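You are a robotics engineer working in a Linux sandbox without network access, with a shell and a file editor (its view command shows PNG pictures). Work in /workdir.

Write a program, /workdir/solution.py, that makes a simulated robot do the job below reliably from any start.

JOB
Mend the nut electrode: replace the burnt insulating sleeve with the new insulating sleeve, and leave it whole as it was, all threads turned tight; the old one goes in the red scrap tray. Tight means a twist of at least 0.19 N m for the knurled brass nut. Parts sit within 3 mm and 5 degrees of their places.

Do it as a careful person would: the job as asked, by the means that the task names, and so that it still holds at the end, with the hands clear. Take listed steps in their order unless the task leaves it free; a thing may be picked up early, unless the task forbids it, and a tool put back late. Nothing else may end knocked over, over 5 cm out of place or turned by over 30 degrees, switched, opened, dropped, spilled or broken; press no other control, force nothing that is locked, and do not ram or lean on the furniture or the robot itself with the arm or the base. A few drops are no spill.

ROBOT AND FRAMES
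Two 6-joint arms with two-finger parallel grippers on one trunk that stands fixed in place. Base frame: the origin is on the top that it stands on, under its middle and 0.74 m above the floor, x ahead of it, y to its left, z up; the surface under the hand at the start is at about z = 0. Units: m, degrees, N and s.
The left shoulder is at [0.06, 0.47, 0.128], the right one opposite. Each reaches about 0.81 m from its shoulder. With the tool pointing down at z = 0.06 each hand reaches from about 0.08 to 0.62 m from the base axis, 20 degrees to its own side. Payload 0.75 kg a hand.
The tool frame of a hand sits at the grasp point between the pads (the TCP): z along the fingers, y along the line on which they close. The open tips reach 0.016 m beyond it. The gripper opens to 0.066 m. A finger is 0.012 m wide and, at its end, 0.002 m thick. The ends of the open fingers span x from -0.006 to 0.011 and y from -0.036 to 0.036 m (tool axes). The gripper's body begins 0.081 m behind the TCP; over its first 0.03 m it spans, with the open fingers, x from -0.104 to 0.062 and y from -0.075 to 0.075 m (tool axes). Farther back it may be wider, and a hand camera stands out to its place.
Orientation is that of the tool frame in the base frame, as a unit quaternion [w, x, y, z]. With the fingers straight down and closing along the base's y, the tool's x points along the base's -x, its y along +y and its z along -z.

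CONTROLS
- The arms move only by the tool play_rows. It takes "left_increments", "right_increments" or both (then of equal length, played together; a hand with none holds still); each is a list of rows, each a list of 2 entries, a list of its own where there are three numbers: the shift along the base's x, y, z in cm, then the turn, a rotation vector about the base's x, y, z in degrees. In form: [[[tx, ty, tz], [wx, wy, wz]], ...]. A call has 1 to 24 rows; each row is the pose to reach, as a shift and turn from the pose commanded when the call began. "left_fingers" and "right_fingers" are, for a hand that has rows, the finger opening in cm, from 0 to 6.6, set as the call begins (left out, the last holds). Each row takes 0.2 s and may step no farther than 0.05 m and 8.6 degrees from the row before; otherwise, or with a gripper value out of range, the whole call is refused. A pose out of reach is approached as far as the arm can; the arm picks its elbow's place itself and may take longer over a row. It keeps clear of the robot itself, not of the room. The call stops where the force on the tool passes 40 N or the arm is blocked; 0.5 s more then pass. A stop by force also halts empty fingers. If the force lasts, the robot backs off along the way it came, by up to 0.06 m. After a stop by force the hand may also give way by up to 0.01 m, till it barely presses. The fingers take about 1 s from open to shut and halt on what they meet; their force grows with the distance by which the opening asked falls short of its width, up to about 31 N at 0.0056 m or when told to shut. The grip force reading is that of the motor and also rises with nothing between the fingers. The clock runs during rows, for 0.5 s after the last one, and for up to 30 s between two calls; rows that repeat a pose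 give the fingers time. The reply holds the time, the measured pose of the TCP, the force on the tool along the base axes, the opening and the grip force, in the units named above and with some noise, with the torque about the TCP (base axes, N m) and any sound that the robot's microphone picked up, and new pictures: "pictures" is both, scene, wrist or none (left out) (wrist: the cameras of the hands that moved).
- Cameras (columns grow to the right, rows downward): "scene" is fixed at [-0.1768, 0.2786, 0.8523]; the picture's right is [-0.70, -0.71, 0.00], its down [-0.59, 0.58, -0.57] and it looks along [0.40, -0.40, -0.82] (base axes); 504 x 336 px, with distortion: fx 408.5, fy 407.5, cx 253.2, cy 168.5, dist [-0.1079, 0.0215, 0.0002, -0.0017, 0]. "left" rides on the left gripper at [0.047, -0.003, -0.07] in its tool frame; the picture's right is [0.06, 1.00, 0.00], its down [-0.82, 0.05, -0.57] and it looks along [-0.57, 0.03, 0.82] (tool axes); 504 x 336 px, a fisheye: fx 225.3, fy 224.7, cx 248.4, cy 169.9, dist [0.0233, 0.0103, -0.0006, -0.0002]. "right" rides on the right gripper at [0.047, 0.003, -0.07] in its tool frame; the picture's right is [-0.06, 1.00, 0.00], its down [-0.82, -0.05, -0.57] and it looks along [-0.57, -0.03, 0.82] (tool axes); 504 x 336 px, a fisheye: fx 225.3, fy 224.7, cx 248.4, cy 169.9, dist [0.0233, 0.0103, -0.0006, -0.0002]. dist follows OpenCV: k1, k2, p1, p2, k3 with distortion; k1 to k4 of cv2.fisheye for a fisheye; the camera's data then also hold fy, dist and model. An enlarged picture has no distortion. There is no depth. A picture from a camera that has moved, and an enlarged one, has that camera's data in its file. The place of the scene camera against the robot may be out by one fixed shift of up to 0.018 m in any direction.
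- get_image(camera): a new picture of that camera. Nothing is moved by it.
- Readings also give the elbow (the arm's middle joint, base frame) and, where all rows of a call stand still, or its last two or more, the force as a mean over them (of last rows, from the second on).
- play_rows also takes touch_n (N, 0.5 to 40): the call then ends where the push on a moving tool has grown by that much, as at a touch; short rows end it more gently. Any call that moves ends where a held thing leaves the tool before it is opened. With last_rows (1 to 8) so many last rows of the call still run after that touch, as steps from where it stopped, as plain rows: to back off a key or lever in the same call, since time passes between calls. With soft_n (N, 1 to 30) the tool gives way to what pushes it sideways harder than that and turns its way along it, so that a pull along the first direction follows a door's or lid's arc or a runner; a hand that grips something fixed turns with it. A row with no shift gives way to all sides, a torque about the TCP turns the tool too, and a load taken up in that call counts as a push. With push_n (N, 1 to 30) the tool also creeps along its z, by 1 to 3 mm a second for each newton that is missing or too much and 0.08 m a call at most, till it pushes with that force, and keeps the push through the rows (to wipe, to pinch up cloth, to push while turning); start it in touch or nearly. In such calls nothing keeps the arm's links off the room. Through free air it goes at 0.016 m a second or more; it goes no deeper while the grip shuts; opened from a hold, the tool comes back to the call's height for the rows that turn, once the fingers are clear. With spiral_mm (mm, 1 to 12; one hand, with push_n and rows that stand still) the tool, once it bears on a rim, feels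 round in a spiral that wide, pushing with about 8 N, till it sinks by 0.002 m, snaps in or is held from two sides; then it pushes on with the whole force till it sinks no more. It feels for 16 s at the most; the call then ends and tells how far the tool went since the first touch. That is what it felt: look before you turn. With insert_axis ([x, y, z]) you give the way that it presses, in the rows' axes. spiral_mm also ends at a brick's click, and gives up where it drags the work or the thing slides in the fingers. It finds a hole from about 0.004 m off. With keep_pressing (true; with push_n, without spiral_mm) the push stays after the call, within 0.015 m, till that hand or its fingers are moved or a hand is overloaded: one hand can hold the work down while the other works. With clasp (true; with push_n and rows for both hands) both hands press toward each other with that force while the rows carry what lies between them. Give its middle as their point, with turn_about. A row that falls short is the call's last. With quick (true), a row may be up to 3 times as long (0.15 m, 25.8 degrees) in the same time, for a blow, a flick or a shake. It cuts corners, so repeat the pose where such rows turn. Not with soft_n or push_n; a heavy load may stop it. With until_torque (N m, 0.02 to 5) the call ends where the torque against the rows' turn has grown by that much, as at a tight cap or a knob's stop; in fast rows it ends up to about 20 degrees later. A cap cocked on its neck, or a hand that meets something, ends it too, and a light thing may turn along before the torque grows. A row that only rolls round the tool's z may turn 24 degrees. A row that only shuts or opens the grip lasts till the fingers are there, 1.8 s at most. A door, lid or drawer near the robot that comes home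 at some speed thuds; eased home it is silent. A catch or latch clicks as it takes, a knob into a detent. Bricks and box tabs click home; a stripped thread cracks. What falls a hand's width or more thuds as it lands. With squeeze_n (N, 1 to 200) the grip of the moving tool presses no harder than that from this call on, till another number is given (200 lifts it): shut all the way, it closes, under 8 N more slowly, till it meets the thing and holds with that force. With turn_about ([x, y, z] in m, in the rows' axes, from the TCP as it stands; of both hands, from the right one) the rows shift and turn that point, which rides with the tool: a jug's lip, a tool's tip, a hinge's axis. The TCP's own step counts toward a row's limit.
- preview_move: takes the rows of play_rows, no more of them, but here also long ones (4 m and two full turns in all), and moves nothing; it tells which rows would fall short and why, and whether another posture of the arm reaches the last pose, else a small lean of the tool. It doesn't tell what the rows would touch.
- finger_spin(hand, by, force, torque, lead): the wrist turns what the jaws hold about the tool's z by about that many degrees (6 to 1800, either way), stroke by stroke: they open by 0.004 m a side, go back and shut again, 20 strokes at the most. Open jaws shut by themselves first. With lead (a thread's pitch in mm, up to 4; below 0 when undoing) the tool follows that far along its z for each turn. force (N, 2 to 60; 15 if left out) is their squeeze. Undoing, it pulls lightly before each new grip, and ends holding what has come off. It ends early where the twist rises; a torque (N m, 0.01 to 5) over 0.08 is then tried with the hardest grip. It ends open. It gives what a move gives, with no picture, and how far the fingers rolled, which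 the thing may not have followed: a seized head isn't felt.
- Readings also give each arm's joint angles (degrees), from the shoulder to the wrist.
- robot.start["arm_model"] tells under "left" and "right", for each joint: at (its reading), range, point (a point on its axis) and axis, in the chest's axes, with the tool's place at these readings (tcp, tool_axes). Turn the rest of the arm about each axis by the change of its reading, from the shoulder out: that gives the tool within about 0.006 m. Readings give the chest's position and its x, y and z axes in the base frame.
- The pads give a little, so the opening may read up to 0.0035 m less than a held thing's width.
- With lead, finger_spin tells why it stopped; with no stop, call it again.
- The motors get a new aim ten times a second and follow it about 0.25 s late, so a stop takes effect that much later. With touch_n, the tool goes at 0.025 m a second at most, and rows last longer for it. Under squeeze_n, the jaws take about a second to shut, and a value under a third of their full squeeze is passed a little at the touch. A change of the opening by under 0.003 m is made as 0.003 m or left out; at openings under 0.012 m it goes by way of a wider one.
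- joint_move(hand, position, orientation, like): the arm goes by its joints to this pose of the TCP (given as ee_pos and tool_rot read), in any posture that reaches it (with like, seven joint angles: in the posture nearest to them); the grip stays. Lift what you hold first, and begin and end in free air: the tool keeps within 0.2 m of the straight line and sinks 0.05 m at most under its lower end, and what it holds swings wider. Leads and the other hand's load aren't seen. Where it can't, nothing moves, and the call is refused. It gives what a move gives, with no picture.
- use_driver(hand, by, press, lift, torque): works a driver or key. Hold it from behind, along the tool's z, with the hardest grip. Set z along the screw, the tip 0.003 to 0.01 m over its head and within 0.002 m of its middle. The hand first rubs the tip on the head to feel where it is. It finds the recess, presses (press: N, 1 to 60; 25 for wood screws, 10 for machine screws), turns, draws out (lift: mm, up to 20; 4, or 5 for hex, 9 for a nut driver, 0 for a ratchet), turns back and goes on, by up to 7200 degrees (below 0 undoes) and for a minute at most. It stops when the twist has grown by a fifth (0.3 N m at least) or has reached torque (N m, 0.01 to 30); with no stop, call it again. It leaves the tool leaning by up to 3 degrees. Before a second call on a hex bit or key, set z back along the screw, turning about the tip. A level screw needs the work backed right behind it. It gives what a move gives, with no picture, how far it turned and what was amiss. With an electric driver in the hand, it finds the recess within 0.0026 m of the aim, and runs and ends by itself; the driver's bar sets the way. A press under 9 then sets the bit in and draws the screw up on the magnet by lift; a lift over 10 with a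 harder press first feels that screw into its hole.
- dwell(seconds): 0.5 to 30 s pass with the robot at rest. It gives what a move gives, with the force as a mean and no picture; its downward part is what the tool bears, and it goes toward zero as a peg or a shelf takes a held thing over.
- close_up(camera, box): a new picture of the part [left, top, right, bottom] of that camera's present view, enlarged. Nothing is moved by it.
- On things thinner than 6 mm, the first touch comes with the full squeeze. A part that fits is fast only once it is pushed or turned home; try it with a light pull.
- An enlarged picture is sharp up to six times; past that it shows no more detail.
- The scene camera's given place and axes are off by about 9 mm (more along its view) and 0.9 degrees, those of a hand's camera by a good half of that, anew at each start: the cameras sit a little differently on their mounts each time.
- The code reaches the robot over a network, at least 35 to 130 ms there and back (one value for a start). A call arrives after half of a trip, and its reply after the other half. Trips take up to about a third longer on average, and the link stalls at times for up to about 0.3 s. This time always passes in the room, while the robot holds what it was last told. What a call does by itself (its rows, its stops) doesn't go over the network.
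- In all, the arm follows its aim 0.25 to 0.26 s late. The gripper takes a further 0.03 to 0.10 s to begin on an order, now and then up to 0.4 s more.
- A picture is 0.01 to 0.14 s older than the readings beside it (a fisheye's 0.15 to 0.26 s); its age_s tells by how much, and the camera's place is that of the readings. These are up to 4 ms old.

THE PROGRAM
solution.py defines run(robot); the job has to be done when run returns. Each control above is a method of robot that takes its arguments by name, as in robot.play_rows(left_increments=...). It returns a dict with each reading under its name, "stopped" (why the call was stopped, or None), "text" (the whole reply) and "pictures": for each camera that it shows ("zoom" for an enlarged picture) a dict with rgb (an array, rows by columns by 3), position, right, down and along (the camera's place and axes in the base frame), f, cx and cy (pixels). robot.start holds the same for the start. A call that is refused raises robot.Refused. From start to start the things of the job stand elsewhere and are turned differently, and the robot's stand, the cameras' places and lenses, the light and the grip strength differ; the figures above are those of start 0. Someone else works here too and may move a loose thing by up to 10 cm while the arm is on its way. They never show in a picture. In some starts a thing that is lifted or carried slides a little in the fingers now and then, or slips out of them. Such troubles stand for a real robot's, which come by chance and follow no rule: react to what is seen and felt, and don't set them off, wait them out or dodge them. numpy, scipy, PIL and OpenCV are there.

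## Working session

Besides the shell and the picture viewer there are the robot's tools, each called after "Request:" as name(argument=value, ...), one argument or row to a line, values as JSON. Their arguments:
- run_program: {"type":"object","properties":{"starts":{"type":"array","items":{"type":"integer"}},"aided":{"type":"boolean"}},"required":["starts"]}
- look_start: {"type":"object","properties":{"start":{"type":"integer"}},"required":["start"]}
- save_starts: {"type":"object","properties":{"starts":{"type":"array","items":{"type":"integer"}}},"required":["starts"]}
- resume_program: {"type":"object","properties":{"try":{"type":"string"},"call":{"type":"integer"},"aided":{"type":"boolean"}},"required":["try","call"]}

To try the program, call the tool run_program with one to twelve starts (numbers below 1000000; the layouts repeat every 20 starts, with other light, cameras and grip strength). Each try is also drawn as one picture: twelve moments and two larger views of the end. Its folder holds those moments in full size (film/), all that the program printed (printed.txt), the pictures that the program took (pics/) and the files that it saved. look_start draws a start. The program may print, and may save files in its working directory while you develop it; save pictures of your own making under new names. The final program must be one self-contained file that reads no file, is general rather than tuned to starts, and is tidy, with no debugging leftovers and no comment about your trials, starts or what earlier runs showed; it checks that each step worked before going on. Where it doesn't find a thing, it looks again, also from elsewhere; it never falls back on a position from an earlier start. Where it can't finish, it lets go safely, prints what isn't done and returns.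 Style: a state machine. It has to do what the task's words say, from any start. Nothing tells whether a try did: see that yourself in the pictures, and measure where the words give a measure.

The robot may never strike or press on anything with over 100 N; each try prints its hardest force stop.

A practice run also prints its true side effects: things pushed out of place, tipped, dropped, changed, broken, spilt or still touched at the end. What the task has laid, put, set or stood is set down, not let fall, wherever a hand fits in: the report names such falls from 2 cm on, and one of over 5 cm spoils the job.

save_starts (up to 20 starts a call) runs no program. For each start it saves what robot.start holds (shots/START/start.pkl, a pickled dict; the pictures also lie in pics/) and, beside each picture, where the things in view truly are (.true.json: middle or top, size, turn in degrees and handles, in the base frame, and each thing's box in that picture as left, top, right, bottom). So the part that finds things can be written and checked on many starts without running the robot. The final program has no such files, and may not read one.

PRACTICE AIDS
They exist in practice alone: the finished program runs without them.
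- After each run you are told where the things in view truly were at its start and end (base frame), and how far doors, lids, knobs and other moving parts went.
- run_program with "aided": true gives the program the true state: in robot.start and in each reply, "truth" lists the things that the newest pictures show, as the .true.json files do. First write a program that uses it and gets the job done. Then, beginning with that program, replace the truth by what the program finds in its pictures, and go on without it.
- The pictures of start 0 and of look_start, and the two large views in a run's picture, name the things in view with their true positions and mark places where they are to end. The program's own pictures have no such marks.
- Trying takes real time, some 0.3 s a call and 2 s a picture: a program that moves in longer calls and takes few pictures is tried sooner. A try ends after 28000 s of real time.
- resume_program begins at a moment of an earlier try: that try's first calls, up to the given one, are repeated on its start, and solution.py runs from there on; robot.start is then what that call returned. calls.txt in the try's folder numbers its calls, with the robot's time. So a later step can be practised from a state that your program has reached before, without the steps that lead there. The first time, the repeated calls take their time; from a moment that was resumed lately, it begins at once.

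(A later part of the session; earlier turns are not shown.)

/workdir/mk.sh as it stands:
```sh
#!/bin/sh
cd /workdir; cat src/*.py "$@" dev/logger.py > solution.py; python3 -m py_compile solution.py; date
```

```bash
cd /workdir && cat src/60_hand.py
```

```text
# ---------------------------------------------------------------- looking and handling

PADS = np.array([3.5, 0, 16.4]) * MM
WIDEST = 0.066
FULL_SQUEEZE = 200
GOOD_FIT = 0.55
LOOKOUTS = [(0.33, 65, 0), (0.33, 42, 85), (0.33, 35, 0), (0.31, 85, -40), (0.41, 62, -70), (0.41, 62, 70),
            (0.36, 15, 0)]
LOOKOUT_HEIGHT = 0.32


class Hand(Arm):
    """An arm that looks at the things on the bench and handles them."""

    def __init__(self, robot, side, bench):
        super().__init__(robot, side, bench.calibration)
        self.bench = bench
        self.load, self.hold = None, None
        self.tint = None

    # ---- looking

    def zoom(self, points, margin=6):
        """An enlarged picture from the hand camera that holds these points."""
        pixels = self.lens.project(carry(inverse(self.camera), points))
        low = np.clip(pixels.min(0) - margin, 0, self.lens.size - 40)
        high = np.clip(pixels.max(0) + margin, low + 40, self.lens.size)
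        reply = self.robot.close_up(camera=self.side, box=[int(v) for v in np.r_[low, high]])
        return View(reply["pictures"]["zoom"])

    def scan(self):
        view = View(self.robot.get_image(camera=self.side)["pictures"][self.side])
        scan = Scan(view, self.camera, self.tint)
        self.tint = scan.tint
        return scan

    def solids(self, but=None):
        """The fingers, the load and the things on the bench, in the camera frame."""
        back, tool = inverse(self.camera), inverse(self.mount)
        solids = [(thing.shapes, back @ pose) for thing, pose in self.bench.placed(but)
                  if thing is not self.bench.tray]
        if self.load not in (None, but):
            solids.append((self.load.shapes, tool @ self.hold))
        return solids + [(finger_shapes(self.opening), tool)]

    def measure_fingers(self):
        """Calibrate the camera's mount on the fingers."""
        tips = [(x, side * (self.opening / 2 + 0.012), z) for x, z in ((0.01, 0.018), (-0.01, -0.005))
                for side in (1, -1)]
        view, guess = self.zoom(carry(self.tool, tips), 14), inverse(self.mount)
        fit = best_of(fit_model(view, finger_shapes(self.opening), guess, spread(5 * MM, 0.4 * DEG), search=0.012,
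                                start=shifted(guess, unit(guess[:3, 3]) * depth * MM))
                      for depth in (-6, -3, 0, 3, 6))
        if fit.support > 0.7:
            self.calibration.update(lambda: inverse(self.mount), fit)
        return fit.support > 0.7

    def measure_plate(self, search=3 * MM, tilts=(0,), guess=None):
        """Calibrate the arm on the electrode's base. False if it does not show where expected."""
        guess = self.calibration.electrode if guess is None else guess
        corners = [(x * MM, y * MM, 0.01) for x, y in rectangle(47, 62)]
        view = self.zoom(carry(guess, np.vstack([corners, drum(0.02 + search, 0.05, 0.1)])), 6 + search / MM)
        back = inverse(self.camera)
        on_base = inverse(back @ self.calibration.electrode)
        stack = [(part.shapes, frame(UP * part.seat)) for part in self.bench.stack]
        others = [(shapes, pose) for shapes, pose in self.solids() if flat_distance((on_base @ pose)[:3, 3], 0) > 1e-6]
        trust = spread(0.01 + search, 2 * DEG + np.ptp(tilts) * DEG)
        fit = best_of(fit_model(view, BASE, back @ guess, trust, others, search, riders=stack,
                                start=back @ guess @ frame(axes=turn([a * DEG, b * DEG, 0])))
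                      for a in tilts for b in tilts)
        if fit.support > 0.65:
            self.calibration.loosen(self.slot)
            self.calibration.update(lambda: inverse(self.camera) @ self.calibration.electrode, fit)
        return fit.support > 0.65

    def find_plate(self):
        """Look for the electrode's blue base from where the hand is, and calibrate the arm on it."""
        blobs = [blob for blob in self.scan().blobs("blue") if 0.003 < blob.area(0.012) < 0.02]
        for blob in sorted(blobs, key=lambda blob: -blob.bordered)[:3]:
            middle, _, along = blob.rectangle(0.012)
            guess = frame(middle, turn(UP * (along % np.pi - np.pi / 2)))
            self.calibration.suppose(guess)
            if self.measure_plate(0.015, (-4, 0, 4), guess):
                return True
        return False

    def measure(self, thing, guess, search, tilt=0.4 * DEG, depth=1.5 * MM):
        """A thing's pose, from a picture of the place where it is expected; None if it isn't there."""
        view = self.zoom(carry(guess, thing.outline(search + 0.012 * (thing is self.bench.nut))))
        back = inverse(self.camera)
        others = self.solids(thing) + [(BASE, back @ self.calibration.electrode)]
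        trust = spread([search, search, depth], tilt, back[:3, :3])
        rises, leans = np.arange(-1, 2) * 1.3 * depth, np.arange(-1, 2) * tilt if tilt > 2 * DEG else [0]
        starts = [nudged(guess, np.r_[UP * rise, self.tool[:3, 1] * angle]) for rise in rises for angle in leans]
        fit = best_of(fit_model(view, thing.shapes, back @ guess, trust, others, search, back @ start,
                                knurl=thing.knurl)
                      for start in starts)
        pose = self.camera @ fit.pose
        return frame(pose[:3, 3], swing(UP, pose[:3, 2])) if fit.support > GOOD_FIT else None

    def measure_load(self):
        """See how the load sits in the fingers now."""
        for search, tilt, depth in ((2 * MM, 1.5 * DEG, 1.5 * MM), (6 * MM, 8 * DEG, 5 * MM)):
            pose = self.measure(self.load, self.tool @ self.hold, search, tilt, depth)
            if pose is not None:
                self.hold = inverse(self.tool) @ pose
                return
        raise Trouble(f"the {self.load.name} doesn't show in the fingers")

    def look_for(self, thing, scan):
        """Look for a thing among the patches of its colour, and note its pose if it is found."""
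        height, size = thing.height / 2, 2 * thing.radius * np.hypot(1.5 * thing.radius, 0.6 * thing.height)
        blobs = [(abs(np.log(blob.area(height) / size)), blob) for blob in scan.blobs(thing.colour)]
        blobs = [(misfit - blob.bordered, blob) for misfit, blob in blobs if misfit < 1.3 and blob.bordered > 0.25]
        for _, blob in sorted(blobs, key=lambda entry: entry[0])[:3]:
            middle, sides, _ = blob.rectangle(height)
            if thing is self.bench.tray:
                thing.pose = frame(middle) if 0.095 < sides[0] < 0.145 and 0.115 < sides[1] < 0.165 else None
            else:
                thing.pose = self.measure(thing, frame(middle), 0.01, depth=3 * MM)
            if thing.pose is not None:
                thing.pose = frame(thing.pose[:3, 3] * [1, 1, 0])
                return True
        return False

    # ---- getting about

    def lookout(self, reach, inward, twist=0):
        """A pose high over the table, so many degrees round from straight ahead toward the middle."""
        angle = -np.sign(self.chain.shoulder[1]) * DEG
        place = self.chain.shoulder + reach * level(inward * angle)
        return pointing_down(np.r_[place[:2], LOOKOUT_HEIGHT], (inward + twist) * angle)

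    def rise_to_lookout(self, **options):
        self.travel(self.lookout(0.33, abs(self.outward(self.tool[:3, 3])) / DEG), **options)

    def retire(self):
        self.rise_to_lookout()
        self.move(self.lookout(*LOOKOUTS[-1]))

    def gaps(self, tool, opening, posts):
        points = hand_points(opening)
        if self.load:
            points = np.vstack([points, carry(self.hold, self.load.outline())])
        return self.bench.gaps(carry(tool, points), posts)

    def drawn_in(self, pose):
        """The pose, nearer to the shoulder."""
        place = pose[:3, 3]
        return shifted(pose, level(self.outward(place)) * min(0.3 - self.reach(place), 0))

    def routes(self, goal):
        """Ways to a pose as lists of poses: higher and higher, and then drawn in as well."""
        ends = self.tool, goal
        for detour in (False, True):
            for height in np.arange(min(pose[2, 3] for pose in ends), LOOKOUT_HEIGHT + 0.02, 0.015):
                up, over = (shifted(pose, UP * max(height - pose[2, 3], 0)) for pose in ends)
                yield [up] + [self.drawn_in(up), self.drawn_in(over)] * detour + [over, goal]

    def travel(self, goal, **options):
        """Go to a pose by the first way that keeps clear of everything, or else by the clearest."""
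        opening, posts = max(self.opening, options.get("fingers", 0)), self.bench.posts()
        wanted = np.minimum(np.minimum(*(self.gaps(p, opening, posts) for p in (self.tool, goal))), MARGIN)
        ways = []
        for route in self.routes(goal):
            stops = [self.joints_for(pose) for pose, last in zip(route, [self.tool] + route) if pose is goal
                     or min(np.abs(pose - other).max() for other in (last, goal)) > 4 * MM]
            if any(stop is None for stop in stops):
                continue
            path = np.vstack([np.linspace(a, b, 14) for a, b in zip([self.joints] + stops, stops)])
            gaps = np.min([self.gaps(self.chain.pose(q + self.offsets), opening, posts) for q in path], axis=0)
            ways.append((np.maximum(wanted - gaps, 0).sum(), stops))
            if ways[-1][0] < 3 * MM:
                break
        if not ways:
            raise Trouble(f"the {self.side} hand can't reach {goal[:3, 3].round(3)}")
        for stop in min(ways, key=lambda way: way[0] + MM * len(way[1]))[1]:
            self.sweep(stop, **options)

    def best_pose(self, pose_for, place, opening, but=None):
        """Of the tool poses for all headings at a place, the one that leaves the hand most room."""
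        posts, costs = self.bench.posts(but), []
        for twist in np.arange(-105, 106, 15) * DEG:
            tool = pose_for(self.outward(place) + twist)
            if all(self.joints_for(shifted(tool, UP * rise)) is not None for rise in (0, 0.055)):
                lacks = np.maximum(1.5 * MARGIN - self.gaps(tool, opening, posts), 0)
                costs.append(((lacks ** 2).sum() + (6 * MM * twist) ** 2, tool))
        if not costs:
            raise Trouble(f"the {self.side} hand can't reach {place.round(3)}")
        return min(costs, key=lambda entry: entry[0])[1]

    # ---- handling

    def gripping(self, part, pose, yaw):
        """The tool pose that has an upright part between the pads. Far out, the fingers lean outward."""
        slant = np.interp(self.reach(pose[:3, 3]) + 0.4 * (pose[2, 3] + part.tip), [0.56, 0.6], [0, 10 * DEG])
        return pointing_down(carry(pose, UP * part.tip), yaw) @ frame(axes=turn([0, -slant, 0])) @ frame(-PADS)

    def placing(self, place, yaw):
        """The tool pose that has the load upright with its foot at a place."""
        tool = pointing_down((0, 0, 0), yaw)
        tool = frame(axes=swing((tool @ self.hold)[:3, 2], UP) @ tool[:3, :3])
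        return shifted(tool, place - (tool @ self.hold)[:3, 3])

    @property
    def foot(self):
        return (self.tool @ self.hold)[:3, 3]

    def slide_to(self, place, **options):
        """Bring the load's foot straight up or down to a place. False if something is in the way."""
        return self.glide(self.placing(place, heading(self.tool)), self.hold[:3, 3], **options)

    def shut_on(self, part, pose, squeeze=FULL_SQUEEZE):
        self.grip(0.0, squeeze_n=squeeze)
        if abs(self.opening - part.width) > 3.5 * MM:
            opening = self.opening
            self.let_go()
            raise Trouble(f"the fingers shut to {opening / MM:.0f} mm, not on the {part.name}")
        self.load, self.hold = part, inverse(self.tool) @ pose
        self.hold[1, 3] = 0.0

    def let_go(self):
        """Stop pressing and open the fingers a little."""
        self.load = None
        self.follow([self.joints])
        self.grip(min(self.opening + 0.016, WIDEST), squeeze_n=FULL_SQUEEZE)

    def rise(self, height):
        self.move(shifted(self.tool, UP * height))

    def reach_for(self, part):
        """Bring the open fingers round a part, going by a close look at it. Returns its pose."""
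        bench, pose = self.bench, self.bench.pose_of(part)
        fitted = part in bench.stack
        opening = min(part.width + 0.024, WIDEST)
        yaw = heading(self.best_pose(lambda yaw: self.gripping(part, pose, yaw), pose[:3, 3], opening, part))
        for _ in range(3):
            self.travel(shifted(self.gripping(part, pose, yaw), UP * (part.height - part.tip + 0.014)), fingers=opening)
            if fitted and not self.measure_plate():
                raise Trouble("the electrode's base doesn't show")
            guess = bench.pose_of(part) if fitted else pose
            seen = self.measure(part, guess, 2 * MM if fitted else 12 * MM)
            if seen is None:
                raise Missing(part)
            pose = frame(np.r_[seen[:2, 3], guess[2, 3]])
            if not fitted:
                part.pose = pose
            if flat_distance(carry(self.tool, PADS), pose[:3, 3]) < 5 * MM:
                break
        goal = self.gripping(part, pose, yaw)
        self.glide(goal, PADS)
        if carry(self.tool, PADS)[2] - carry(goal, PADS)[2] > 3 * MM:
            raise Trouble(f"the fingers met something on the way down to the {part.name}")
        return pose

    def draw_out(self, place, height):
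        """Draw the load up a shaft at a place till its foot is that high."""
        if not self.slide_to(np.r_[place[:2], height], force=7.0):
            raise Trouble(f"the {self.load.name} sticks")

    def hover(self, place, height):
        """Bring the load that high over a place, with the hand turned so as to fit down there."""
        yaw = heading(self.best_pose(lambda yaw: self.placing(place, yaw), place, self.opening + 0.016))
        self.travel(self.placing(np.r_[place[:2], height], yaw))

    def set_down(self, place):
        """Lower the load till it stands at a place."""
        self.slide_to(place - UP * 7 * MM)
        if abs(self.foot[2] - place[2]) > 6 * MM:
            raise Trouble(f"the {self.load.name} stopped {(self.foot[2] - place[2]) / MM:.0f} mm off its place")

    def press_home(self, seat):
        """Lower the load onto its seat, wiggling it in where it catches. False if it won't go."""
        for radius in np.array([0.8, 1.2, 1.6, 2.0, 0]) * DEG:
            self.slide_to(seat - UP * 6 * MM)
            if self.foot[2] - seat[2] < 4 * MM:
                return True
            if radius:
                self.wiggle(radius)
        return False
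```

```bash
cd /workdir && cat src/70_job.py; cat dev/logger.py dev/res.py dev/tr.sh dev/ed.py
```

```text
# ---------------------------------------------------------------- the job

STROKE = 320 * DEG
TIGHT_TWIST = 0.27
TRIES = 4
TIPS = np.array([0, 0, PADS[2]])


class Job:
    """The state machine. Each state is a method that returns the next state, or None at the end."""

    def __init__(self, robot):
        self.robot, self.bench = robot, Bench()
        self.hands = [Hand(robot, side, self.bench) for side in SIDES]
        self.hand = None
        self.part = None
        self.scrapped, self.tight, self.done = False, True, False
        self.failures = {}

    def run(self):
        state = self.wake
        while state:
            try:
                state = state()
            except (Trouble, self.robot.Refused) as trouble:
                state = self.after(state, trouble)

    def after(self, state, trouble):
        """The state that follows one that failed."""
        print(f"{state.__name__}: {trouble}")
        if isinstance(trouble, Missing):
            self.lose(trouble.thing)
        step = state.__name__, self.part
        self.failures[step] = self.failures.get(step, 0) + 1
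        if state == self.finish:
            return self.report
        return self.recover if self.failures[step] < TRIES and state != self.wake else self.finish

    def lose(self, thing):
        thing.pose = None

    def use(self, hand):
        """Make this the working hand, with the other one out of the way."""
        if self.hand not in (None, hand):
            self.hand.retire()
        if self.hand is not hand:
            self.hand = hand
            hand.move(hand.lookout(*LOOKOUTS[0]))
        return hand

    def hand_for(self, *places):
        """The hand that has least far to stretch for these places; the working one if there is little in it."""
        return self.use(min(self.hands, key=lambda hand: hand.reach(places).max() - 0.015 * (hand is self.hand)))

    def missing(self):
        return [thing for thing in self.bench.things
                if self.bench.pose_of(thing) is None and not (self.hand and thing is self.hand.load)]

    def wanted_next(self):
        """The part that belongs on the electrode next, if it is ready for one."""
        stack, mended = self.bench.stack, self.bench.mended
        return mended[len(stack)] if self.scrapped and stack == mended[:len(stack)] != mended else None

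    # ---- states

    def wake(self):
        """Draw both hands back out of each other's way."""
        for hand in self.hands:
            hand.anchor()
            hand.move(hand.lookout(0.33, abs(hand.outward(hand.tool[:3, 3])) / DEG))
            hand.move(hand.lookout(*LOOKOUTS[-1]))
        self.uncalibrated = list(self.hands)
        return self.choose

    def calibrate(self):
        """Find the electrode with one hand, calibrate that hand on it, and survey its side of the table."""
        hand, bench = self.use(self.uncalibrated[0]), self.bench
        for opening in (0.04, 0.025, 0.055):
            hand.grip(opening)
            if hand.measure_fingers():
                break
        for lookout in LOOKOUTS:
            hand.move(hand.lookout(*lookout), fingers=WIDEST)
            if hand.find_plate():
                break
        else:
            raise Trouble("the electrode is nowhere to be seen")
        outward = hand.outward(bench.axis())
        above = bench.axis(bench.top() + 0.05) - level(outward) * max(hand.reach(bench.axis()) - 0.52, 0)
        for twist in (-55 * DEG, 55 * DEG):
            hand.move(pointing_down(above, outward + twist))
            if not hand.measure_plate(0.018, (-2, 0, 2)):
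                raise Trouble("the electrode's base doesn't show from near by")
        for lookout in LOOKOUTS[:3]:
            hand.move(hand.lookout(*lookout))
            self.look_round()
        self.uncalibrated.remove(hand)
        return self.choose

    def look_round(self):
        scan = self.hand.scan()
        for thing in self.missing():
            self.hand.look_for(thing, scan)
        self.bench.note_table(scan)

    def choose(self):
        """Pick the next step from what is where."""
        bench = self.bench
        if self.uncalibrated:
            return self.calibrate
        if self.missing():
            return self.search
        if self.hand.load:
            self.part = self.hand.load
            if self.part is bench.old:
                return self.scrap
            if self.part is self.wanted_next():
                return self.fit
            return self.holster if self.part is bench.pin else self.park
        if bench.stack != bench.mended[:len(bench.stack)]:
            self.part = bench.stack[-1]
            return self.unscrew if self.part is bench.nut else self.take_off
        if bench.nut in bench.stack and not self.tight:
            self.part = bench.nut
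            return self.tighten
        self.part = self.wanted_next() if self.scrapped else bench.old
        return self.pick_up if self.part else self.inspect

    def search(self):
        """Look for what is missing, from more and more places."""
        hands = [self.hand] if self.hand.load else sorted(self.hands, key=lambda hand: hand is not self.hand)
        for hand in hands:
            self.use(hand).rise_to_lookout(**({} if hand.load else {"fingers": WIDEST}))
            for lookout in [None] + LOOKOUTS:
                if lookout:
                    hand.move(hand.lookout(*lookout))
                self.look_round()
                if not self.missing():
                    return self.choose
        raise Trouble("can't find the " + " and the ".join(thing.name for thing in self.missing()))

    def take_off(self):
        """Lift the top part off the electrode."""
        bench, part = self.bench, self.part
        goal = {bench.pin: bench.holder, bench.old: bench.tray}.get(part)
        hand = self.hand_for(bench.axis(), goal.pose[:3, 3] if goal else bench.axis())
        hand.shut_on(part, hand.reach_for(part))
        return self.lift_clear

    def lift_clear(self):
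        bench, hand = self.bench, self.hand
        if hand.load in bench.stack:
            bench.stack.remove(hand.load)
        if hand.load is not bench.old:
            hand.measure_load()
        guided = [part.seat + part.height for part in bench.stack if part is not bench.pin]
        if hand.load is bench.head:
            guided.append(bench.top() - 0.008)
        hand.draw_out(bench.axis(), max([BODY_TOP] + guided) + 3 * MM)
        hand.move(hand.placing(bench.axis(bench.top() + 0.014), heading(hand.tool)))
        return self.choose

    def off_axis(self):
        return flat_distance(carry(self.hand.tool, TIPS), self.bench.axis())

    def nut_height(self):
        """Bring the open fingers over the nut, and see how high on its thread it stands."""
        bench, hand, nut = self.bench, self.hand, self.bench.nut
        hand.travel(pointing_down(bench.axis(0.115), hand.outward(bench.axis())), fingers=0.06)
        if not hand.measure_plate():
            raise Trouble("the electrode's base doesn't show")
        seen = hand.measure(nut, frame(bench.axis(nut.seat + THREAD_LENGTH / 2)), 2 * MM, depth=3 * MM)
        if seen is None:
            raise Missing(nut)
        return np.clip(seen[2, 3], nut.seat, nut.seat + THREAD_LENGTH)

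    def turn_to(self, roll, height):
        """Put the open fingers round the nut at this height, with the wrist at this angle."""
        hand = self.hand
        hand.roll(roll - hand.rolled)
        goal = pointing_down(self.bench.axis(height + self.bench.nut.tip + TIPS[2]), heading(hand.tool))
        if hand.tool[2, 3] > goal[2, 3] + 6 * MM:
            hand.glide(goal, TIPS)
        hand.settle(goal, TIPS)

    def unscrew(self):
        """Turn the nut stroke by stroke till it lifts off its thread."""
        bench, nut = self.bench, self.bench.nut
        hand = self.hand_for(bench.axis())
        height, self.tight = self.nut_height(), False
        for _ in range(8):
            self.turn_to(-STROKE / 2, height)
            hand.shut_on(nut, frame(bench.axis(height)))
            hand.roll(20 * DEG)
            hand.roll(STROKE - 20 * DEG)
            height = min(height + THREAD_PITCH * STROKE / (2 * np.pi), nut.seat + THREAD_LENGTH)
            if height > nut.seat + 0.6 * THREAD_LENGTH and hand.slide_to(bench.axis(hand.foot[2] + 7 * MM)):
                return self.lift_clear
            hand.let_go()
        raise Trouble("the nut doesn't come off")

    def park(self):
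        """Stand the load on a free spot of the table."""
        hand, part = self.hand, self.part
        spot = self.bench.free_spot(hand, self.bench.axis())
        hand.hover(spot, 0.022)
        hand.measure_load()
        hand.set_down(spot)
        return self.leave(frame(hand.foot * [1, 1, 0]))

    def leave(self, pose):
        """Let go of the load, and see that it stays where it was put."""
        hand, part = self.hand, self.part
        hand.let_go()
        part.pose = pose
        hand.rise(part.height - part.tip + 0.018)
        seen = hand.measure(part, pose, 4 * MM)
        if seen is None:
            raise Missing(part)
        part.pose = frame(np.r_[seen[:2, 3], pose[2, 3]])
        return self.choose

    def holster(self):
        """Stand the pin in its holder."""
        hand, holder = self.hand, self.bench.holder
        for _ in range(3):
            hand.hover(holder.pose[:3, 3] + UP * HOLDER_FLOOR, holder.height + 0.018)
            seen = hand.measure(holder, holder.pose, 12 * MM)
            if seen is None:
                raise Missing(holder)
            holder.pose = frame(seen[:3, 3] * [1, 1, 0])
            if flat_distance(hand.foot, seen[:3, 3]) < 5 * MM:
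                break
        hand.measure_load()
        seat = holder.pose[:3, 3] + UP * HOLDER_FLOOR
        if not hand.press_home(seat):
            raise Trouble("the pin doesn't go into its holder")
        return self.leave(frame(seat))

    def scrap(self):
        """Stand the burnt sleeve in the tray."""
        hand, tray = self.hand, self.bench.tray
        middle = tray.pose[:3, 3]
        spot = middle + level(hand.outward(middle)) * np.clip(0.3 - hand.reach(middle), 0, 0.03) + UP * 4 * MM
        hand.hover(spot, tray.height + 0.014)
        scan, around = hand.scan(), spot + circle(0.016, 24)
        in_sight = ~hidden_by(hand.solids(), carry(inverse(hand.camera), around))
        if scan.shows("red", around[in_sight]).sum() < max(0.75 * in_sight.sum(), 5):
            raise Missing(tray)
        hand.measure_load()
        hand.set_down(spot)
        self.part.pose = frame(np.r_[hand.foot[:2], spot[2]])
        hand.let_go()
        self.scrapped = True
        hand.rise(0.035)
        return self.choose

    def pick_up(self):
        """Take a part from the table, or the pin from its holder."""
        bench, part = self.bench, self.part
        goal = bench.tray.pose[:3, 3] if part is bench.old else bench.axis()
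        hand = self.hand_for(part.pose[:3, 3], goal)
        pose = hand.reach_for(part)
        hand.shut_on(part, pose)
        part.pose = None
        if part is bench.pin:
            hand.draw_out(pose[:3, 3], bench.holder.height + 4 * MM)
        hand.rise(0.015)
        return self.choose

    def fit(self):
        """Put the load in its place on the electrode."""
        bench, hand, part = self.bench, self.hand, self.part
        rest = part.seat + THREAD_LENGTH * (part is bench.nut)
        hand.hover(bench.axis(rest), bench.top() + 0.014)
        if not hand.measure_plate():
            raise Trouble("the electrode's base doesn't show")
        hand.measure_load()
        if not hand.press_home(bench.axis(rest)):
            raise Trouble(f"the {part.name} doesn't go home")
        hand.let_go()
        bench.stack.append(part)
        hand.rise(part.height - part.tip + 0.018)
        seen = hand.measure(part, frame(bench.axis(rest)), 2 * MM, 1.5 * DEG)
        if seen is None or abs(seen[2, 3] - rest) > 4 * MM:
            raise Missing(part)
        return self.choose

    def tighten(self):
        """Run the nut down in steps shorter than the rise of the twist at its seat, and turn it tight."""
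        bench, nut = self.bench, self.bench.nut
        hand = self.hand_for(bench.axis())
        height, free, tight = self.nut_height(), [0.1] * 3, False
        for _ in range(8):
            self.turn_to(STROKE / 2, height)
            hand.shut_on(nut, frame(bench.axis(height)))
            hand.step(hand.tool, TIPS, -2 * MM)
            rises = [0.0]
            while hand.rolled > -STROKE / 2 and not tight and self.off_axis() < 5 * MM:
                running = len(rises) > 4 and rises[-1] < 0.09
                hand.roll(-(18 if running else 3) * DEG)
                rises.append(hand.twist - np.median(free))
                if running:
                    free.append(hand.twist)
                tight = len(rises) > 2 and (np.mean(rises[-3:]) > TIGHT_TWIST or rises[-1] > 1.6 * TIGHT_TWIST)
            height = max(height - THREAD_PITCH * (STROKE / 2 - hand.rolled) / (2 * np.pi), nut.seat)
            hand.let_go()
            if tight:
                break
        hand.rise(0.035)
        hand.roll(-hand.rolled)
        self.tight = tight and self.nut_height() < nut.seat + 2.5 * MM
        if not self.tight:
            raise Trouble("the nut isn't tight on its seat")
        return self.choose

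    def inspect(self):
        self.done = True
        return self.finish

    def recover(self):
        """After trouble, see what the hand holds, and take it up into free air."""
        hand = self.hand
        if hand.load in self.bench.stack:
            hand.let_go()
        if hand.load:
            hand.grip(0.0)
            if abs(hand.opening - hand.load.width) > 4 * MM:
                hand.load = None
        if hand.tool[2, 3] < 0.2:
            clear = self.bench.top() + 0.014 if flat_distance(hand.tool[:3, 3], self.bench.axis()) < 0.04 else 0.05
            hand.rise(max(clear - (hand.foot if hand.load else carry(hand.tool, TIPS))[2], 0.005))
        if hand.adrift:
            hand.anchor()
        return self.choose

    def finish(self):
        """Put down whatever is still held, and take the hands away."""
        if self.hand:
            if self.hand.load:
                self.part = self.hand.load
                self.recover()
            if self.hand.load:
                self.park()
            self.hand.retire()
        return self.report

    def report(self):
        bench = self.bench
        undone = [f"the {part.name} isn't fitted" for part in bench.mended if part not in bench.stack]
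        undone += ["the burnt sleeve isn't in the tray"] * (not self.scrapped) + ["the nut isn't tight"] * (not self.tight)
        print("The electrode is mended." if self.done else "Not done: " + "; ".join(undone or ["the last check failed"]))


def run(robot):
    Job(robot).run()

import pickle, time, traceback, sys, copy
np.set_printoptions(precision=2, suppress=True, linewidth=170)
LOG=[]; SNAP={}; DEV={'note':{}}
TRUE={'burnt sleeve':'burnt insulating sleeve','new sleeve':'new insulating sleeve','guide pin':'black guide pin','copper head':'copper head','brass nut':'knurled brass nut','spatter ring':'white spatter ring','pin holder':'pin holder','scrap tray':'red scrap tray'}
def mmdeg(v): return np.r_[v[:3]*1000,v[3:]/DEG]
def extra(r): return [l for l in r['text'].split('\n') if l and not any(l.startswith(a) for a in ('time','left_','right_','chest','left joints','right joints','stops so','hardest'))]
class Logged:
    def __init__(s,robot):
        s._r=robot; s.start=robot.start; s.Refused=robot.Refused; s.truth={}; s.job=None; s.base=0; s.time=0
        LOG.append(('start',{},robot.start,{})); s.see(robot.start)
    def see(s,r):
        for t in r.get('truth',[]): s.truth[t['name']]=t
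        s.time=r.get('time',s.time)
    def __getattr__(s,name):
        f=getattr(s._r,name)
        def g(**k):
            j=s.job; pre={a.side:dict(camera=a.camera,tool=a.tool,mount=a.mount,joints=a.joints,aim=a.aim,opening=a.opening,load=a.load and a.load.name,hold=a.hold,tint=a.tint) for a in j.hands}
            r=f(**k); s.see(r)
            if extra(r) and name=='play_rows': say('   !',extra(r))
            LOG.append((name,copy.deepcopy(k),r,dict(pre,note=dict(DEV['note']),E=j.bench.calibration.electrode,state=DEV.get('state'),placed={t.name:p for t,p in j.bench.placed()})))
            return r
        return g
TRACE=open('trace.txt','w'); _print=print
def print(*a,**k): _print(*a,**k); _print(*a,file=TRACE,flush=True)
def say(*a): _print('%4d'%(len(LOG)-1+DEV['robot'].base),*a,file=TRACE,flush=True)
def truth(thing):
    t=DEV['robot'].truth.get(TRUE[thing.name]); return '' if not t else 'T %s z%s tilt %s yaw %s'%(t['centre'][:2],t.get('foot_top_z',[0])[0],t.get('tilt'),t.get('yaw'))
def wrap(cls,name,before=None,after=None):
    f=getattr(cls,name)
    def g(self,*a,**k):
        c=before(self,*a,**k) if before else None
        r=f(self,*a,**k)
        if after: after(self,r,c,*a,**k)
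        return r
    g.__name__=name; setattr(cls,name,g)
_best=best_of
def best_of(fits):
    f=_best(fits); DEV['fit']=f; return f
def _note(**k): DEV['note']=k
wrap(Hand,'measure',lambda h,t,g,*a,**k:_note(look=t.name,guess=g),lambda h,r,c,t,g,*a,**k:say('   see',t.name,'held' if h.load is t else '','%.2f'%DEV['fit'].support,mmdeg(step_between(frame(g[:3,3],swing(UP,g[:3,2])),h.camera@frame(DEV['fit'].pose[:3,3],h.camera[:3,:3].T@swing(UP,(h.camera@DEV['fit'].pose)[:3,2]))))[:5],'at',(h.camera@DEV['fit'].pose)[:3,3]*1000,truth(t)))
wrap(Hand,'measure_plate',lambda h,*a,**k:(_note(look='base'),inverse(h.camera)@h.calibration.electrode)[1],lambda h,r,c,*a,**k:say('   plate',h.side,'%.2f'%DEV['fit'].support,mmdeg(step_between(c,DEV['fit'].pose)),'E',h.bench.axis()[:2]*1000))
wrap(Hand,'measure_fingers',lambda h:_note(look='fingers'),lambda h,r,c:say('   fingers',h.side,'%.2f'%DEV['fit'].support))
wrap(Hand,'look_for',None,lambda h,r,c,t,s:say('   look for',t.name,r and t.pose[:2,3]*1000,truth(t)))
wrap(Hand,'shut_on',None,lambda h,r,c,t,*a,**k:say('   shut',t.name,'%.1f'%(h.opening*1000),'hold',h.hold[:3,3]*1000,'j',h.joints/DEG))
wrap(Hand,'best_pose',None,lambda h,r,c,f,p,o,but=None:say('   heading %.0f twist %.0f'%(heading(r)/DEG,(heading(r)-h.outward(p))/DEG),'gap %.0f room gap %.0f'%(np.sort(h.gaps(r,o,h.bench.posts(but))[:-1])[0]*1000,h.gaps(r,o,h.bench.posts(but))[-1]*1000),'at',p*1000))
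wrap(Arm,'glide',lambda h,*a,**k:len(LOG),lambda h,r,c,g,p,*a,**k:say('   glide',r,len(LOG)-c,'miss',(carry(h.tool,p)-carry(g,p))*1000,'push',h.push))
wrap(Arm,'wiggle',lambda h,r:h.tool[2,3],lambda h,r,c,rad:say('   WIGGLE %.1f sank %.1f'%(rad/DEG,(c-h.tool[2,3])*1000),'push',h.push))
wrap(Arm,'roll',None,lambda h,r,c,a,**k:h.load and (abs(a)<10*DEG or abs(a)>19*DEG or h.twist>0.2) and say('   roll %.0f twist %.2f'%(a/DEG,h.twist),truth(h.load)))
def snapshot(j):
    r=j.robot; j.robot=None
    for h in j.hands: h.robot=None
    d=dict(bench=j.bench.__dict__,job=j.__dict__)
    import io
    class P(pickle.Pickler):
        def reducer_override(s,o):
            if type(o).__module__==Job.__module__ and type(o).__name__ in globals() and not isinstance(o,type) and not callable(o): return (dict,({'__class__':type(o).__name__},),None,None,iter(o.__dict__.items()))
            return NotImplemented
    b=io.BytesIO(); P(b).dump(j); j.robot=r
    for h in j.hands: h.robot=r
    return b.getvalue()
def restore(data):
    memo={}
    def build(o):
        if id(o) in memo: return memo[id(o)]
        if isinstance(o,dict) and '__class__' in o:
            x=memo[id(o)]=object.__new__(globals()[o['__class__']]); x.__dict__.update({k:build(v) for k,v in o.items() if k!='__class__'}); return x
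        if isinstance(o,list): x=memo[id(o)]=[]; x+=map(build,o); return x
        return o
    src=pickle.loads(data); return build(src)
STATES=[n for n,f in vars(Job).items() if callable(f) and f.__code__.co_argcount==1 and n not in ('run','missing','wanted_next','look_round','__init__','hand_for','off_axis','nut_height')]
def _enter(n):
    def before(j):
        DEV['state']=n
        if n=='choose':
            f,j.failures=j.failures,{}; SNAP[len(LOG)-1+j.robot.base]=snapshot(j); j.failures=f
        else: say('==',n,j.part and j.part.name,'t=%.0f'%j.robot.time)
    return before
for _n in STATES: wrap(Job,_n,_enter(_n))
def run(robot):
    robot=DEV['robot']=Logged(robot); t0=time.time()
    try:
        if 'RESUME' in globals():
            import base64,zlib
            j=restore(zlib.decompress(base64.b64decode(RESUME[1]))); robot.base=RESUME[0]; j.robot=robot
            for h in j.hands: h.robot=robot
            j.wake=j.choose
        else: j=Job(robot)
        robot.job=j
        if 'experiment' in globals(): experiment(j)
        else: j.run()
    except Exception: print(traceback.format_exc()[-700:])
    pickle.dump(LOG,open('log.pkl','wb')); pickle.dump(SNAP,open('snap.pkl','wb')); print('real time',round(time.time()-t0))
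import pickle,sys,base64,zlib
S=pickle.load(open(f'/workdir/runs/{sys.argv[1]}/snap.pkl','rb'))
if len(sys.argv)<3: print(sorted(S)); sys.exit()
c=int(sys.argv[2]); open('/tmp/res.py','w').write('RESUME=(%d,%r)\n'%(c,base64.b64encode(zlib.compress(S[c])).decode()))
#!/bin/sh
# tr.sh RUN FROM TO
awk -v a=$2 -v b=$3 '($1+0>=a && $1+0<=b) || ($1+0==0 && on){print} {if($1+0>0) on=($1+0>=a && $1+0<=b)}' /workdir/runs/$1/trace.txt | sed 's/; the commanded.*//; s/  */ /g' | cut -c1-170
def sub(f,a,b,n=1):
    s=open(f).read(); assert s.count(a)>=1,(f,a); open(f,'w').write(s.replace(a,b) if n==0 else s.replace(a,b,n))
```

```bash
cd /workdir && python3 dev/res.py 021_start121; tail -30 runs/021_start121/trace.txt | cut -c1-170; ls runs/021_start121; cat dev/h1.py; cat dev/common.py
```

```text
[6, 24, 42, 64, 78, 159, 174, 202, 216, 239, 258, 280, 297, 313, 333, 354, 378, 395, 420, 434, 461]
 433    shut brass nut 43.2 hold [ 3.26  0.   21.36] j [ 74.26  21.82 100.62   2.81  54.52 -17.02]
 434 == fit brass nut t=564
 434    heading 62 twist 0 gap 2 room gap 138 at [290.12 -30.25  66.  ]
 438    plate right 0.98 [-0.    0.49 -0.08 -0.01  0.17  0.01] E [290.24 -30.22]
 439    see brass nut held 0.93 [-0.17  0.09  0.82 -0.2   0.37] at [290.8  -30.02 138.37] T [0.3, -0.03] z0.138 tilt 0 yaw -85.0
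 457    glide False 18 miss [-0.07  0.46  5.98] push 10.9
 461    see brass nut  0.86 [0.26 0.49 0.12 0.36 0.61] at [290.5  -29.73  66.12] T [0.3, -0.03] z0.066 tilt 0 yaw -86.0
 461 == tighten brass nut t=592
 463    plate right 0.96 [0.2  0.01 0.14 0.17 0.33 0.17] E [290.18 -30.27]
 464    see brass nut  0.88 [ 0.35  0.19  3.01 -0.27  0.08] at [290.54 -30.08  66.01] T [0.3, -0.03] z0.066 tilt 0 yaw -86.0
 472    glide True 7 miss [-0.09  0.94 -0.11] push 2.0
 475    shut brass nut 43.0 hold [ 0.18  0.   20.  ] j [  61.26   29.76   73.75    2.71   73.21 -160.33]
 477    roll -3 twist 0.13 T [0.3, -0.03] z0.066 tilt 0 yaw -88.0
 478    roll -3 twist 0.08 T [0.3, -0.03] z0.066 tilt 0 yaw -91.0
 479    roll -3 twist 0.09 T [0.3, -0.03] z0.066 tilt 0 yaw -95.0
 480    roll -3 twist 0.11 T [0.3, -0.03] z0.066 tilt 0 yaw -98.0
Traceback (most recent call last):
  File "solution.py", line 1661, in run
    else: j.run()
          ~~~~~^^
  File "solution.py", line 1239, in run
    state = state()
  File "solution.py", line 1603, in g
    r=f(self,*a,**k)
  File "solution.py", line 1518, in tighten
    free += [hand.twist] * running
            ~~~~~~~~~~~~~^~~~~~~~~
TypeError: can't multiply sequence by non-int of type 'numpy.bool'

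real time 800
calls.txt
film
film.png
log.pkl
pics
printed.txt
snap.pkl
solution.py
trace.txt
# how the held thing sits in the fingers, by the truth, call by call; prints only changes
exec(open('/workdir/dev/obs.py').read())
np.set_printoptions(precision=1)
for run in runs(sys.argv[1]):
    L=load(run); last=None; lastT={}
    for i,(n,k,r,pre) in enumerate(L[:-1]):
        post=L[i+1][3]; held=None
        for s in SIDES:
            nm=pre.get(s,{}).get('load')
            if nm and post[s]['load']==nm:
                held=TRUE[nm]
                t=[t for t in r.get('truth',[]) if t['name']==held]
                if t and pre['state'] not in('unscrew','tighten'):
                    c=carry(inverse(post[s]['tool']),t[0]['centre'])*1000; tl=t[0]['tilt']
                    if last and last[0]==nm and (abs(c[2]-last[1][2])>2.2 or abs(tl-last[2])>2): print(run,i,pre['state'],nm,'slid',c-last[1],'tilt',last[2],'->',tl,'z',t[0]['foot_top_z'][0],'open %.1f'%(post[s]['opening']*1000),'t',r['time'])
                    last=(nm,c,tl)
        if not held: last=None
        for t in r.get('truth',[]):
            if 'centre' in t:
                o=lastT.get(t['name'])
                if o and t['name']!=held and o[1]!=t['name'] and np.linalg.norm(np.subtract(o[0],t['centre']))>0.0075 and not any(TRUE.get(p.get(s,{}).get('load'))==t['name'] for p in (pre,post) for s in SIDES): print(run,i,pre['state'],t['name'],'MOVED',o[0],'->',t['centre'],'tilt',t['tilt'],'last seen',o[2],'t',r['time'])
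                lastT[t['name']]=(t['centre'],held,i)
import glob,pickle,sys
for _f in sorted(glob.glob('/workdir/src/*.py')): exec(compile(open(_f).read(),_f,'exec'))
np.set_printoptions(precision=3, suppress=True, linewidth=170)
def draw(view,items,scale=2,others=()):
    im=cv2.resize(view.rgb[:,:,::-1],None,fx=scale,fy=scale,interpolation=cv2.INTER_CUBIC)
    for i,(shapes,pose) in enumerate(items):
        _,px,n,_=visible_edges(view,shapes,pose,[x for j,x in enumerate(items) if j!=i]+list(others),gap=4)
        for p in (px+0.5)*scale-0.5: cv2.circle(im,(int(p[0]*16),int(p[1]*16)),12,[(0,255,0),(255,0,255),(0,0,255),(255,255,0),(255,0,0)][i%5],-1,cv2.LINE_AA,4)
    return im
def grid(ims,cols,out='/tmp/a.png',size=None):
    if size: ims=[cv2.resize(i,None,fx=size/max(i.shape[:2]),fy=size/max(i.shape[:2]),interpolation=cv2.INTER_AREA) for i in ims]
    H=max(i.shape[0] for i in ims); W=max(i.shape[1] for i in ims)
    ims=[cv2.copyMakeBorder(i,0,H-i.shape[0],0,W-i.shape[1],0) for i in ims]
    while len(ims)%cols: ims.append(ims[0]*0)
    cv2.imwrite(out,np.vstack([np.hstack(ims[i:i+cols]) for i in range(0,len(ims),cols)]))
def calibrate(build,P,free,obs,iters=(5,4,3,2.5,2,2),sig=1.0):
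    """obs: list of dict(view, pose, trust, others, [key]); joint fit of shape parameters and poses"""
    P=dict(P); P0=dict(P)
    for reach in iters:
        n=len(free); H=np.eye(n)/sig**2; g=np.array([(P0[k]-P[k])/sig**2 for k in free]); keep=[]; rs=[]
        for o in obs:
            v=o['view']; b=(lambda Q:build(Q,o)); oth=o.get('others',[])
            pts,px,nr,seen=visible_edges(v,b(P),o['pose'],oth)
            off,st=edge_offsets(v,px,nr,reach)
            J=pixel_jacobian(v,pts,nr,o['pose'][:3,3])
            sp=max(5*np.linalg.norm(o['pose'][:3,3])/v.f[0],0.5*MM); eye=inverse(o['pose'])[:3,3]
            S=[]
            for k in free:
                for e in (1e-5,-1e-5):
                    Q=dict(P); Q[k]+=e
                    q=np.vstack([s.outline(eye,sp)[0] for s in b(Q)])
                    if len(q)==len(seen): break
                S.append(((v.project(carry(o['pose'],q[seen]))-px)*nr).sum(1)/e)
            S=np.array(S).T
            w=st**2/(st**2+0.04**2)/(1+(off/(0.35*reach))**2)**2/(0.5*reach)**2
            A=J.T*w@J+o['trust']; B=J.T*w@S; a=J.T*w@off+o['trust']@step_between(o['pose'],o.setdefault('guess',o['pose']))
            Ai=np.linalg.inv(A); H+=S.T*w@S-B.T@Ai@B; g+=S.T*w@off-B.T@Ai@a; keep.append((Ai,B,a))
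            rs.append(np.mean((np.abs(off)<1.2)&(st>0.015))); o['support']=rs[-1]
        d=np.linalg.solve(H,g)
        for k,x in zip(free,d): P[k]+=x
        for o,(Ai,B,a) in zip(obs,keep): o['pose']=nudged(o['pose'],Ai@(a-B@d))
        print('reach',reach,'support %.3f min %.3f'%(np.mean(rs),min(rs)))
    sd=np.sqrt(np.diag(np.linalg.inv(H)))
    print({k:(round(float(P[k]),2),round(float(s),2)) for k,s in zip(free,sd)})
    return P
def plot(series,title='',size=(400,300),line=False):
    im=np.full((size[1],size[0],3),255,np.uint8); A=np.vstack([np.c_[x,y] for x,y in series]); lo,hi=A.min(0),A.max(0); d=(hi-lo)*0.05+1e-9; lo=lo-d; hi=hi+d
    P=lambda x,y:(int(40+(x-lo[0])/(hi[0]-lo[0])*(size[0]-45)),int(size[1]-18-(y-lo[1])/(hi[1]-lo[1])*(size[1]-35)))
    for k in (0,1):
        s=10**np.floor(np.log10((hi[k]-lo[k])/2)); s*=[1,2,5][int((hi[k]-lo[k])/s>7)+int((hi[k]-lo[k])/s>14)]
        for t in np.arange(np.ceil(lo[k]/s)*s,hi[k],s):
            a,b=(P(t,lo[1]),P(t,hi[1])) if k==0 else (P(lo[0],t),P(hi[0],t)); cv2.line(im,a,b,(215,215,215)); cv2.putText(im,'%g'%round(t,6),(a[0]-10,a[1]+13) if k==0 else (2,a[1]+4),0,0.38,(0,0,0))
    for i,(x,y) in enumerate(series):
        col=[(200,0,0),(0,0,220),(0,150,0),(0,150,200),(200,0,200),(100,100,100)][i%6]; pts=[P(a,b) for a,b in zip(x,y)]
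        for p in pts: cv2.circle(im,p,2,col,-1)
        if line: cv2.polylines(im,[np.array(pts)],False,col)
    cv2.putText(im,title,(45,13),0,0.45,(0,0,0)); return im
def load(run): return pickle.load(open(f'/workdir/runs/{run}/log.pkl','rb'))
```

```bash
cd /workdir && python3 dev/res.py 021_start121 461 && ./mk.sh /tmp/res.py
```

```text
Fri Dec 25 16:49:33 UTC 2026
```

Request:
resume_program(
  try="021_start121",
  call=461,
  aided=true,
)

```text
start 121: the program ran to its end; ended at 810 s after 185 calls; force stops 0; side effects: none; picture: runs/022_start121/film.png
truly, at the start (base frame, m): new insulating sleeve middle [0.206, 0.153, 0.019], turned 129.0 degrees; black guide pin middle [0.3, -0.03, 0.096], turned -90.0 degrees; copper head middle [0.3, -0.03, 0.087], turned -90.0 degrees; white spatter ring middle [0.3, -0.03, 0.087], turned -90.0 degrees; knurled brass nut middle [0.3, -0.03, 0.07], turned -90.0 degrees; scrap top [0.208, -0.194, 0.004], turned -93.0 degrees; leaflet middle [0.515, 0.068, 0.133], turned -81.0 degrees; pin holder middle [0.32, 0.11, 0.011], turned -90.0 degrees; red scrap tray middle [0.208, -0.194, 0.015], turned -93.0 degrees
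truly, at the end (base frame, m): new insulating sleeve middle [0.3, -0.03, 0.069], turned 128.0 degrees; black guide pin middle [0.3, -0.03, 0.096], turned -149.0 degrees; copper head middle [0.3, -0.03, 0.087], turned -90.0 degrees; white spatter ring middle [0.299, -0.031, 0.087], turned -90.0 degrees; knurled brass nut middle [0.3, -0.03, 0.07], turned -86.0 degrees; burnt insulating sleeve middle [0.218, -0.194, 0.023], turned -91.0 degrees; scrap top [0.208, -0.194, 0.004], turned -93.0 degrees; leaflet middle [0.515, 0.068, 0.133], turned -81.0 degrees; red scrap tray middle [0.208, -0.194, 0.015], turned -93.0 degrees; pin holder middle [0.32, 0.109, 0.011], turned -90.0 degrees
The electrode is mended.
real time 183
```

```bash
cd /workdir && cat runs/022_start121/trace.txt | cut -c1-150 | head -90
```

```text
 461 == tighten brass nut t=592
 463    plate right 0.98 [ 0.33  0.25 -0.36  0.09  0.33  0.19] E [290.23 -30.22]
 464    see brass nut  0.88 [ 0.56  0.22  3.06 -0.27  0.07] at [290.79 -30.    66.06] T [0.3, -0.03] z0.066 tilt 0 yaw -86.0
 471    glide True 6 miss [-0.06 -0.38 -0.36] push 1.4
 472    shut brass nut 43.2 hold [ 0.6   0.   20.94] j [  61.21   29.33   74.26    2.87   72.79 -160.07]
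 474    roll -3 twist 0.09 T [0.3, -0.03] z0.066 tilt 0 yaw -88.0
 475    roll -3 twist 0.12 T [0.3, -0.03] z0.066 tilt 0 yaw -92.0
 476    roll -3 twist 0.14 T [0.3, -0.03] z0.066 tilt 0 yaw -94.0
 477    roll -3 twist 0.12 T [0.3, -0.03] z0.066 tilt 0 yaw -98.0
 500    shut brass nut 42.0 hold [ 0.17  0.   20.53] j [  61.27   29.89   73.66    2.66   73.32 -159.84]
 502    roll -3 twist 0.09 T [0.3, -0.03] z0.065 tilt 0 yaw -65.0
 503    roll -3 twist 0.13 T [0.3, -0.03] z0.065 tilt 0 yaw -68.0
 504    roll -3 twist 0.07 T [0.3, -0.03] z0.065 tilt 0 yaw -71.0
 505    roll -3 twist 0.14 T [0.3, -0.03] z0.065 tilt 0 yaw -74.0
 529    shut brass nut 42.2 hold [-0.06  0.   21.39] j [  61.23   30.37   72.96    2.68   74.08 -159.72]
 531    roll -3 twist 0.09 T [0.3, -0.03] z0.063 tilt 0 yaw -41.0
 532    roll -3 twist 0.10 T [0.3, -0.03] z0.063 tilt 0 yaw -44.0
 533    roll -3 twist 0.09 T [0.3, -0.03] z0.063 tilt 0 yaw -47.0
 534    roll -3 twist 0.12 T [0.3, -0.03] z0.063 tilt 0 yaw -49.0
 558    shut brass nut 42.4 hold [ 0.01  0.   20.1 ] j [  61.16   30.19   73.79    2.9    73.03 -159.8 ]
 560    roll -3 twist 0.05 T [0.3, -0.03] z0.062 tilt 0 yaw -13.0
 561    roll -3 twist 0.10 T [0.3, -0.03] z0.062 tilt 0 yaw -15.0
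 562    roll -3 twist 0.06 T [0.3, -0.03] z0.062 tilt 0 yaw -18.0
 563    roll -3 twist 0.07 T [0.3, -0.03] z0.062 tilt 0 yaw -20.0
 587    shut brass nut 43.0 hold [ 0.28  0.   22.56] j [  61.18   29.23   75.23    2.88   71.47 -159.99]
 589    roll -3 twist 0.07 T [0.3, -0.03] z0.061 tilt 0 yaw 16.0
 590    roll -3 twist 0.08 T [0.3, -0.03] z0.061 tilt 0 yaw 13.0
 591    roll -3 twist 0.00 T [0.3, -0.03] z0.061 tilt 0 yaw 10.0
 592    roll -3 twist 0.11 T [0.3, -0.03] z0.061 tilt 0 yaw 8.0
 597    roll -18 twist 0.34 T [0.3, -0.03] z0.06 tilt 0 yaw -77.0
 598    roll -3 twist 0.40 T [0.3, -0.03] z0.06 tilt 0 yaw -80.0
 599    roll -3 twist 0.37 T [0.3, -0.03] z0.06 tilt 0 yaw -83.0
 600    roll -3 twist 0.39 T [0.3, -0.03] z0.06 tilt 0 yaw -86.0
 606    plate right 1.00 [ 0.02 -0.2   0.31  0.14  0.25  0.18] E [290.23 -30.23]
 607    see brass nut  0.83 [ 0.25  0.1  -2.83 -0.2   0.07] at [290.48 -30.14  60.17] T [0.3, -0.03] z0.06 tilt 0 yaw -86.0
 607 == pick_up spatter ring t=756
 607    heading -40 twist -90 gap 14 room gap 71 at [ 329.9  -149.89   -0.  ]
 611    see spatter ring  0.98 [ 2.74  0.39 -1.21  0.07  0.35] at [ 332.64 -149.5    -1.21] T [0.342, -0.15] z0.0 tilt 0 yaw 167.0
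 617    glide True 6 miss [ 0.1  -0.59  0.57] push 2.2
 618    shut spatter ring 50.8 hold [ 4.11  0.   20.27] j [ 47.89  21.55 101.26   2.88  54.41  87.97]
 619 == fit spatter ring t=774
 619    heading 62 twist 0 gap 4 room gap 141 at [290.23 -30.23  80.  ]
 623    plate right 1.00 [-0.29 -0.16 -0.02  0.13  0.22  0.18] E [290.16 -30.26]
 624    see spatter ring held 0.98 [-0.15  0.   -1.02 -0.53 -0.3 ] at [289.47 -29.66 133.52] T [0.299, -0.03] z0.133 tilt 1 yaw -90.0
 640    glide False 16 miss [-0.59  0.09  5.82] push 11.7
 644    see spatter ring  0.94 [-0.57 -0.57 -0.23  0.17  0.26] at [289.59 -30.82  79.77] T [0.299, -0.031] z0.08 tilt 0 yaw -90.0
 644 == inspect None t=803
 644 == finish None t=803
 646 == report None t=810
The electrode is mended.
real time 183
```

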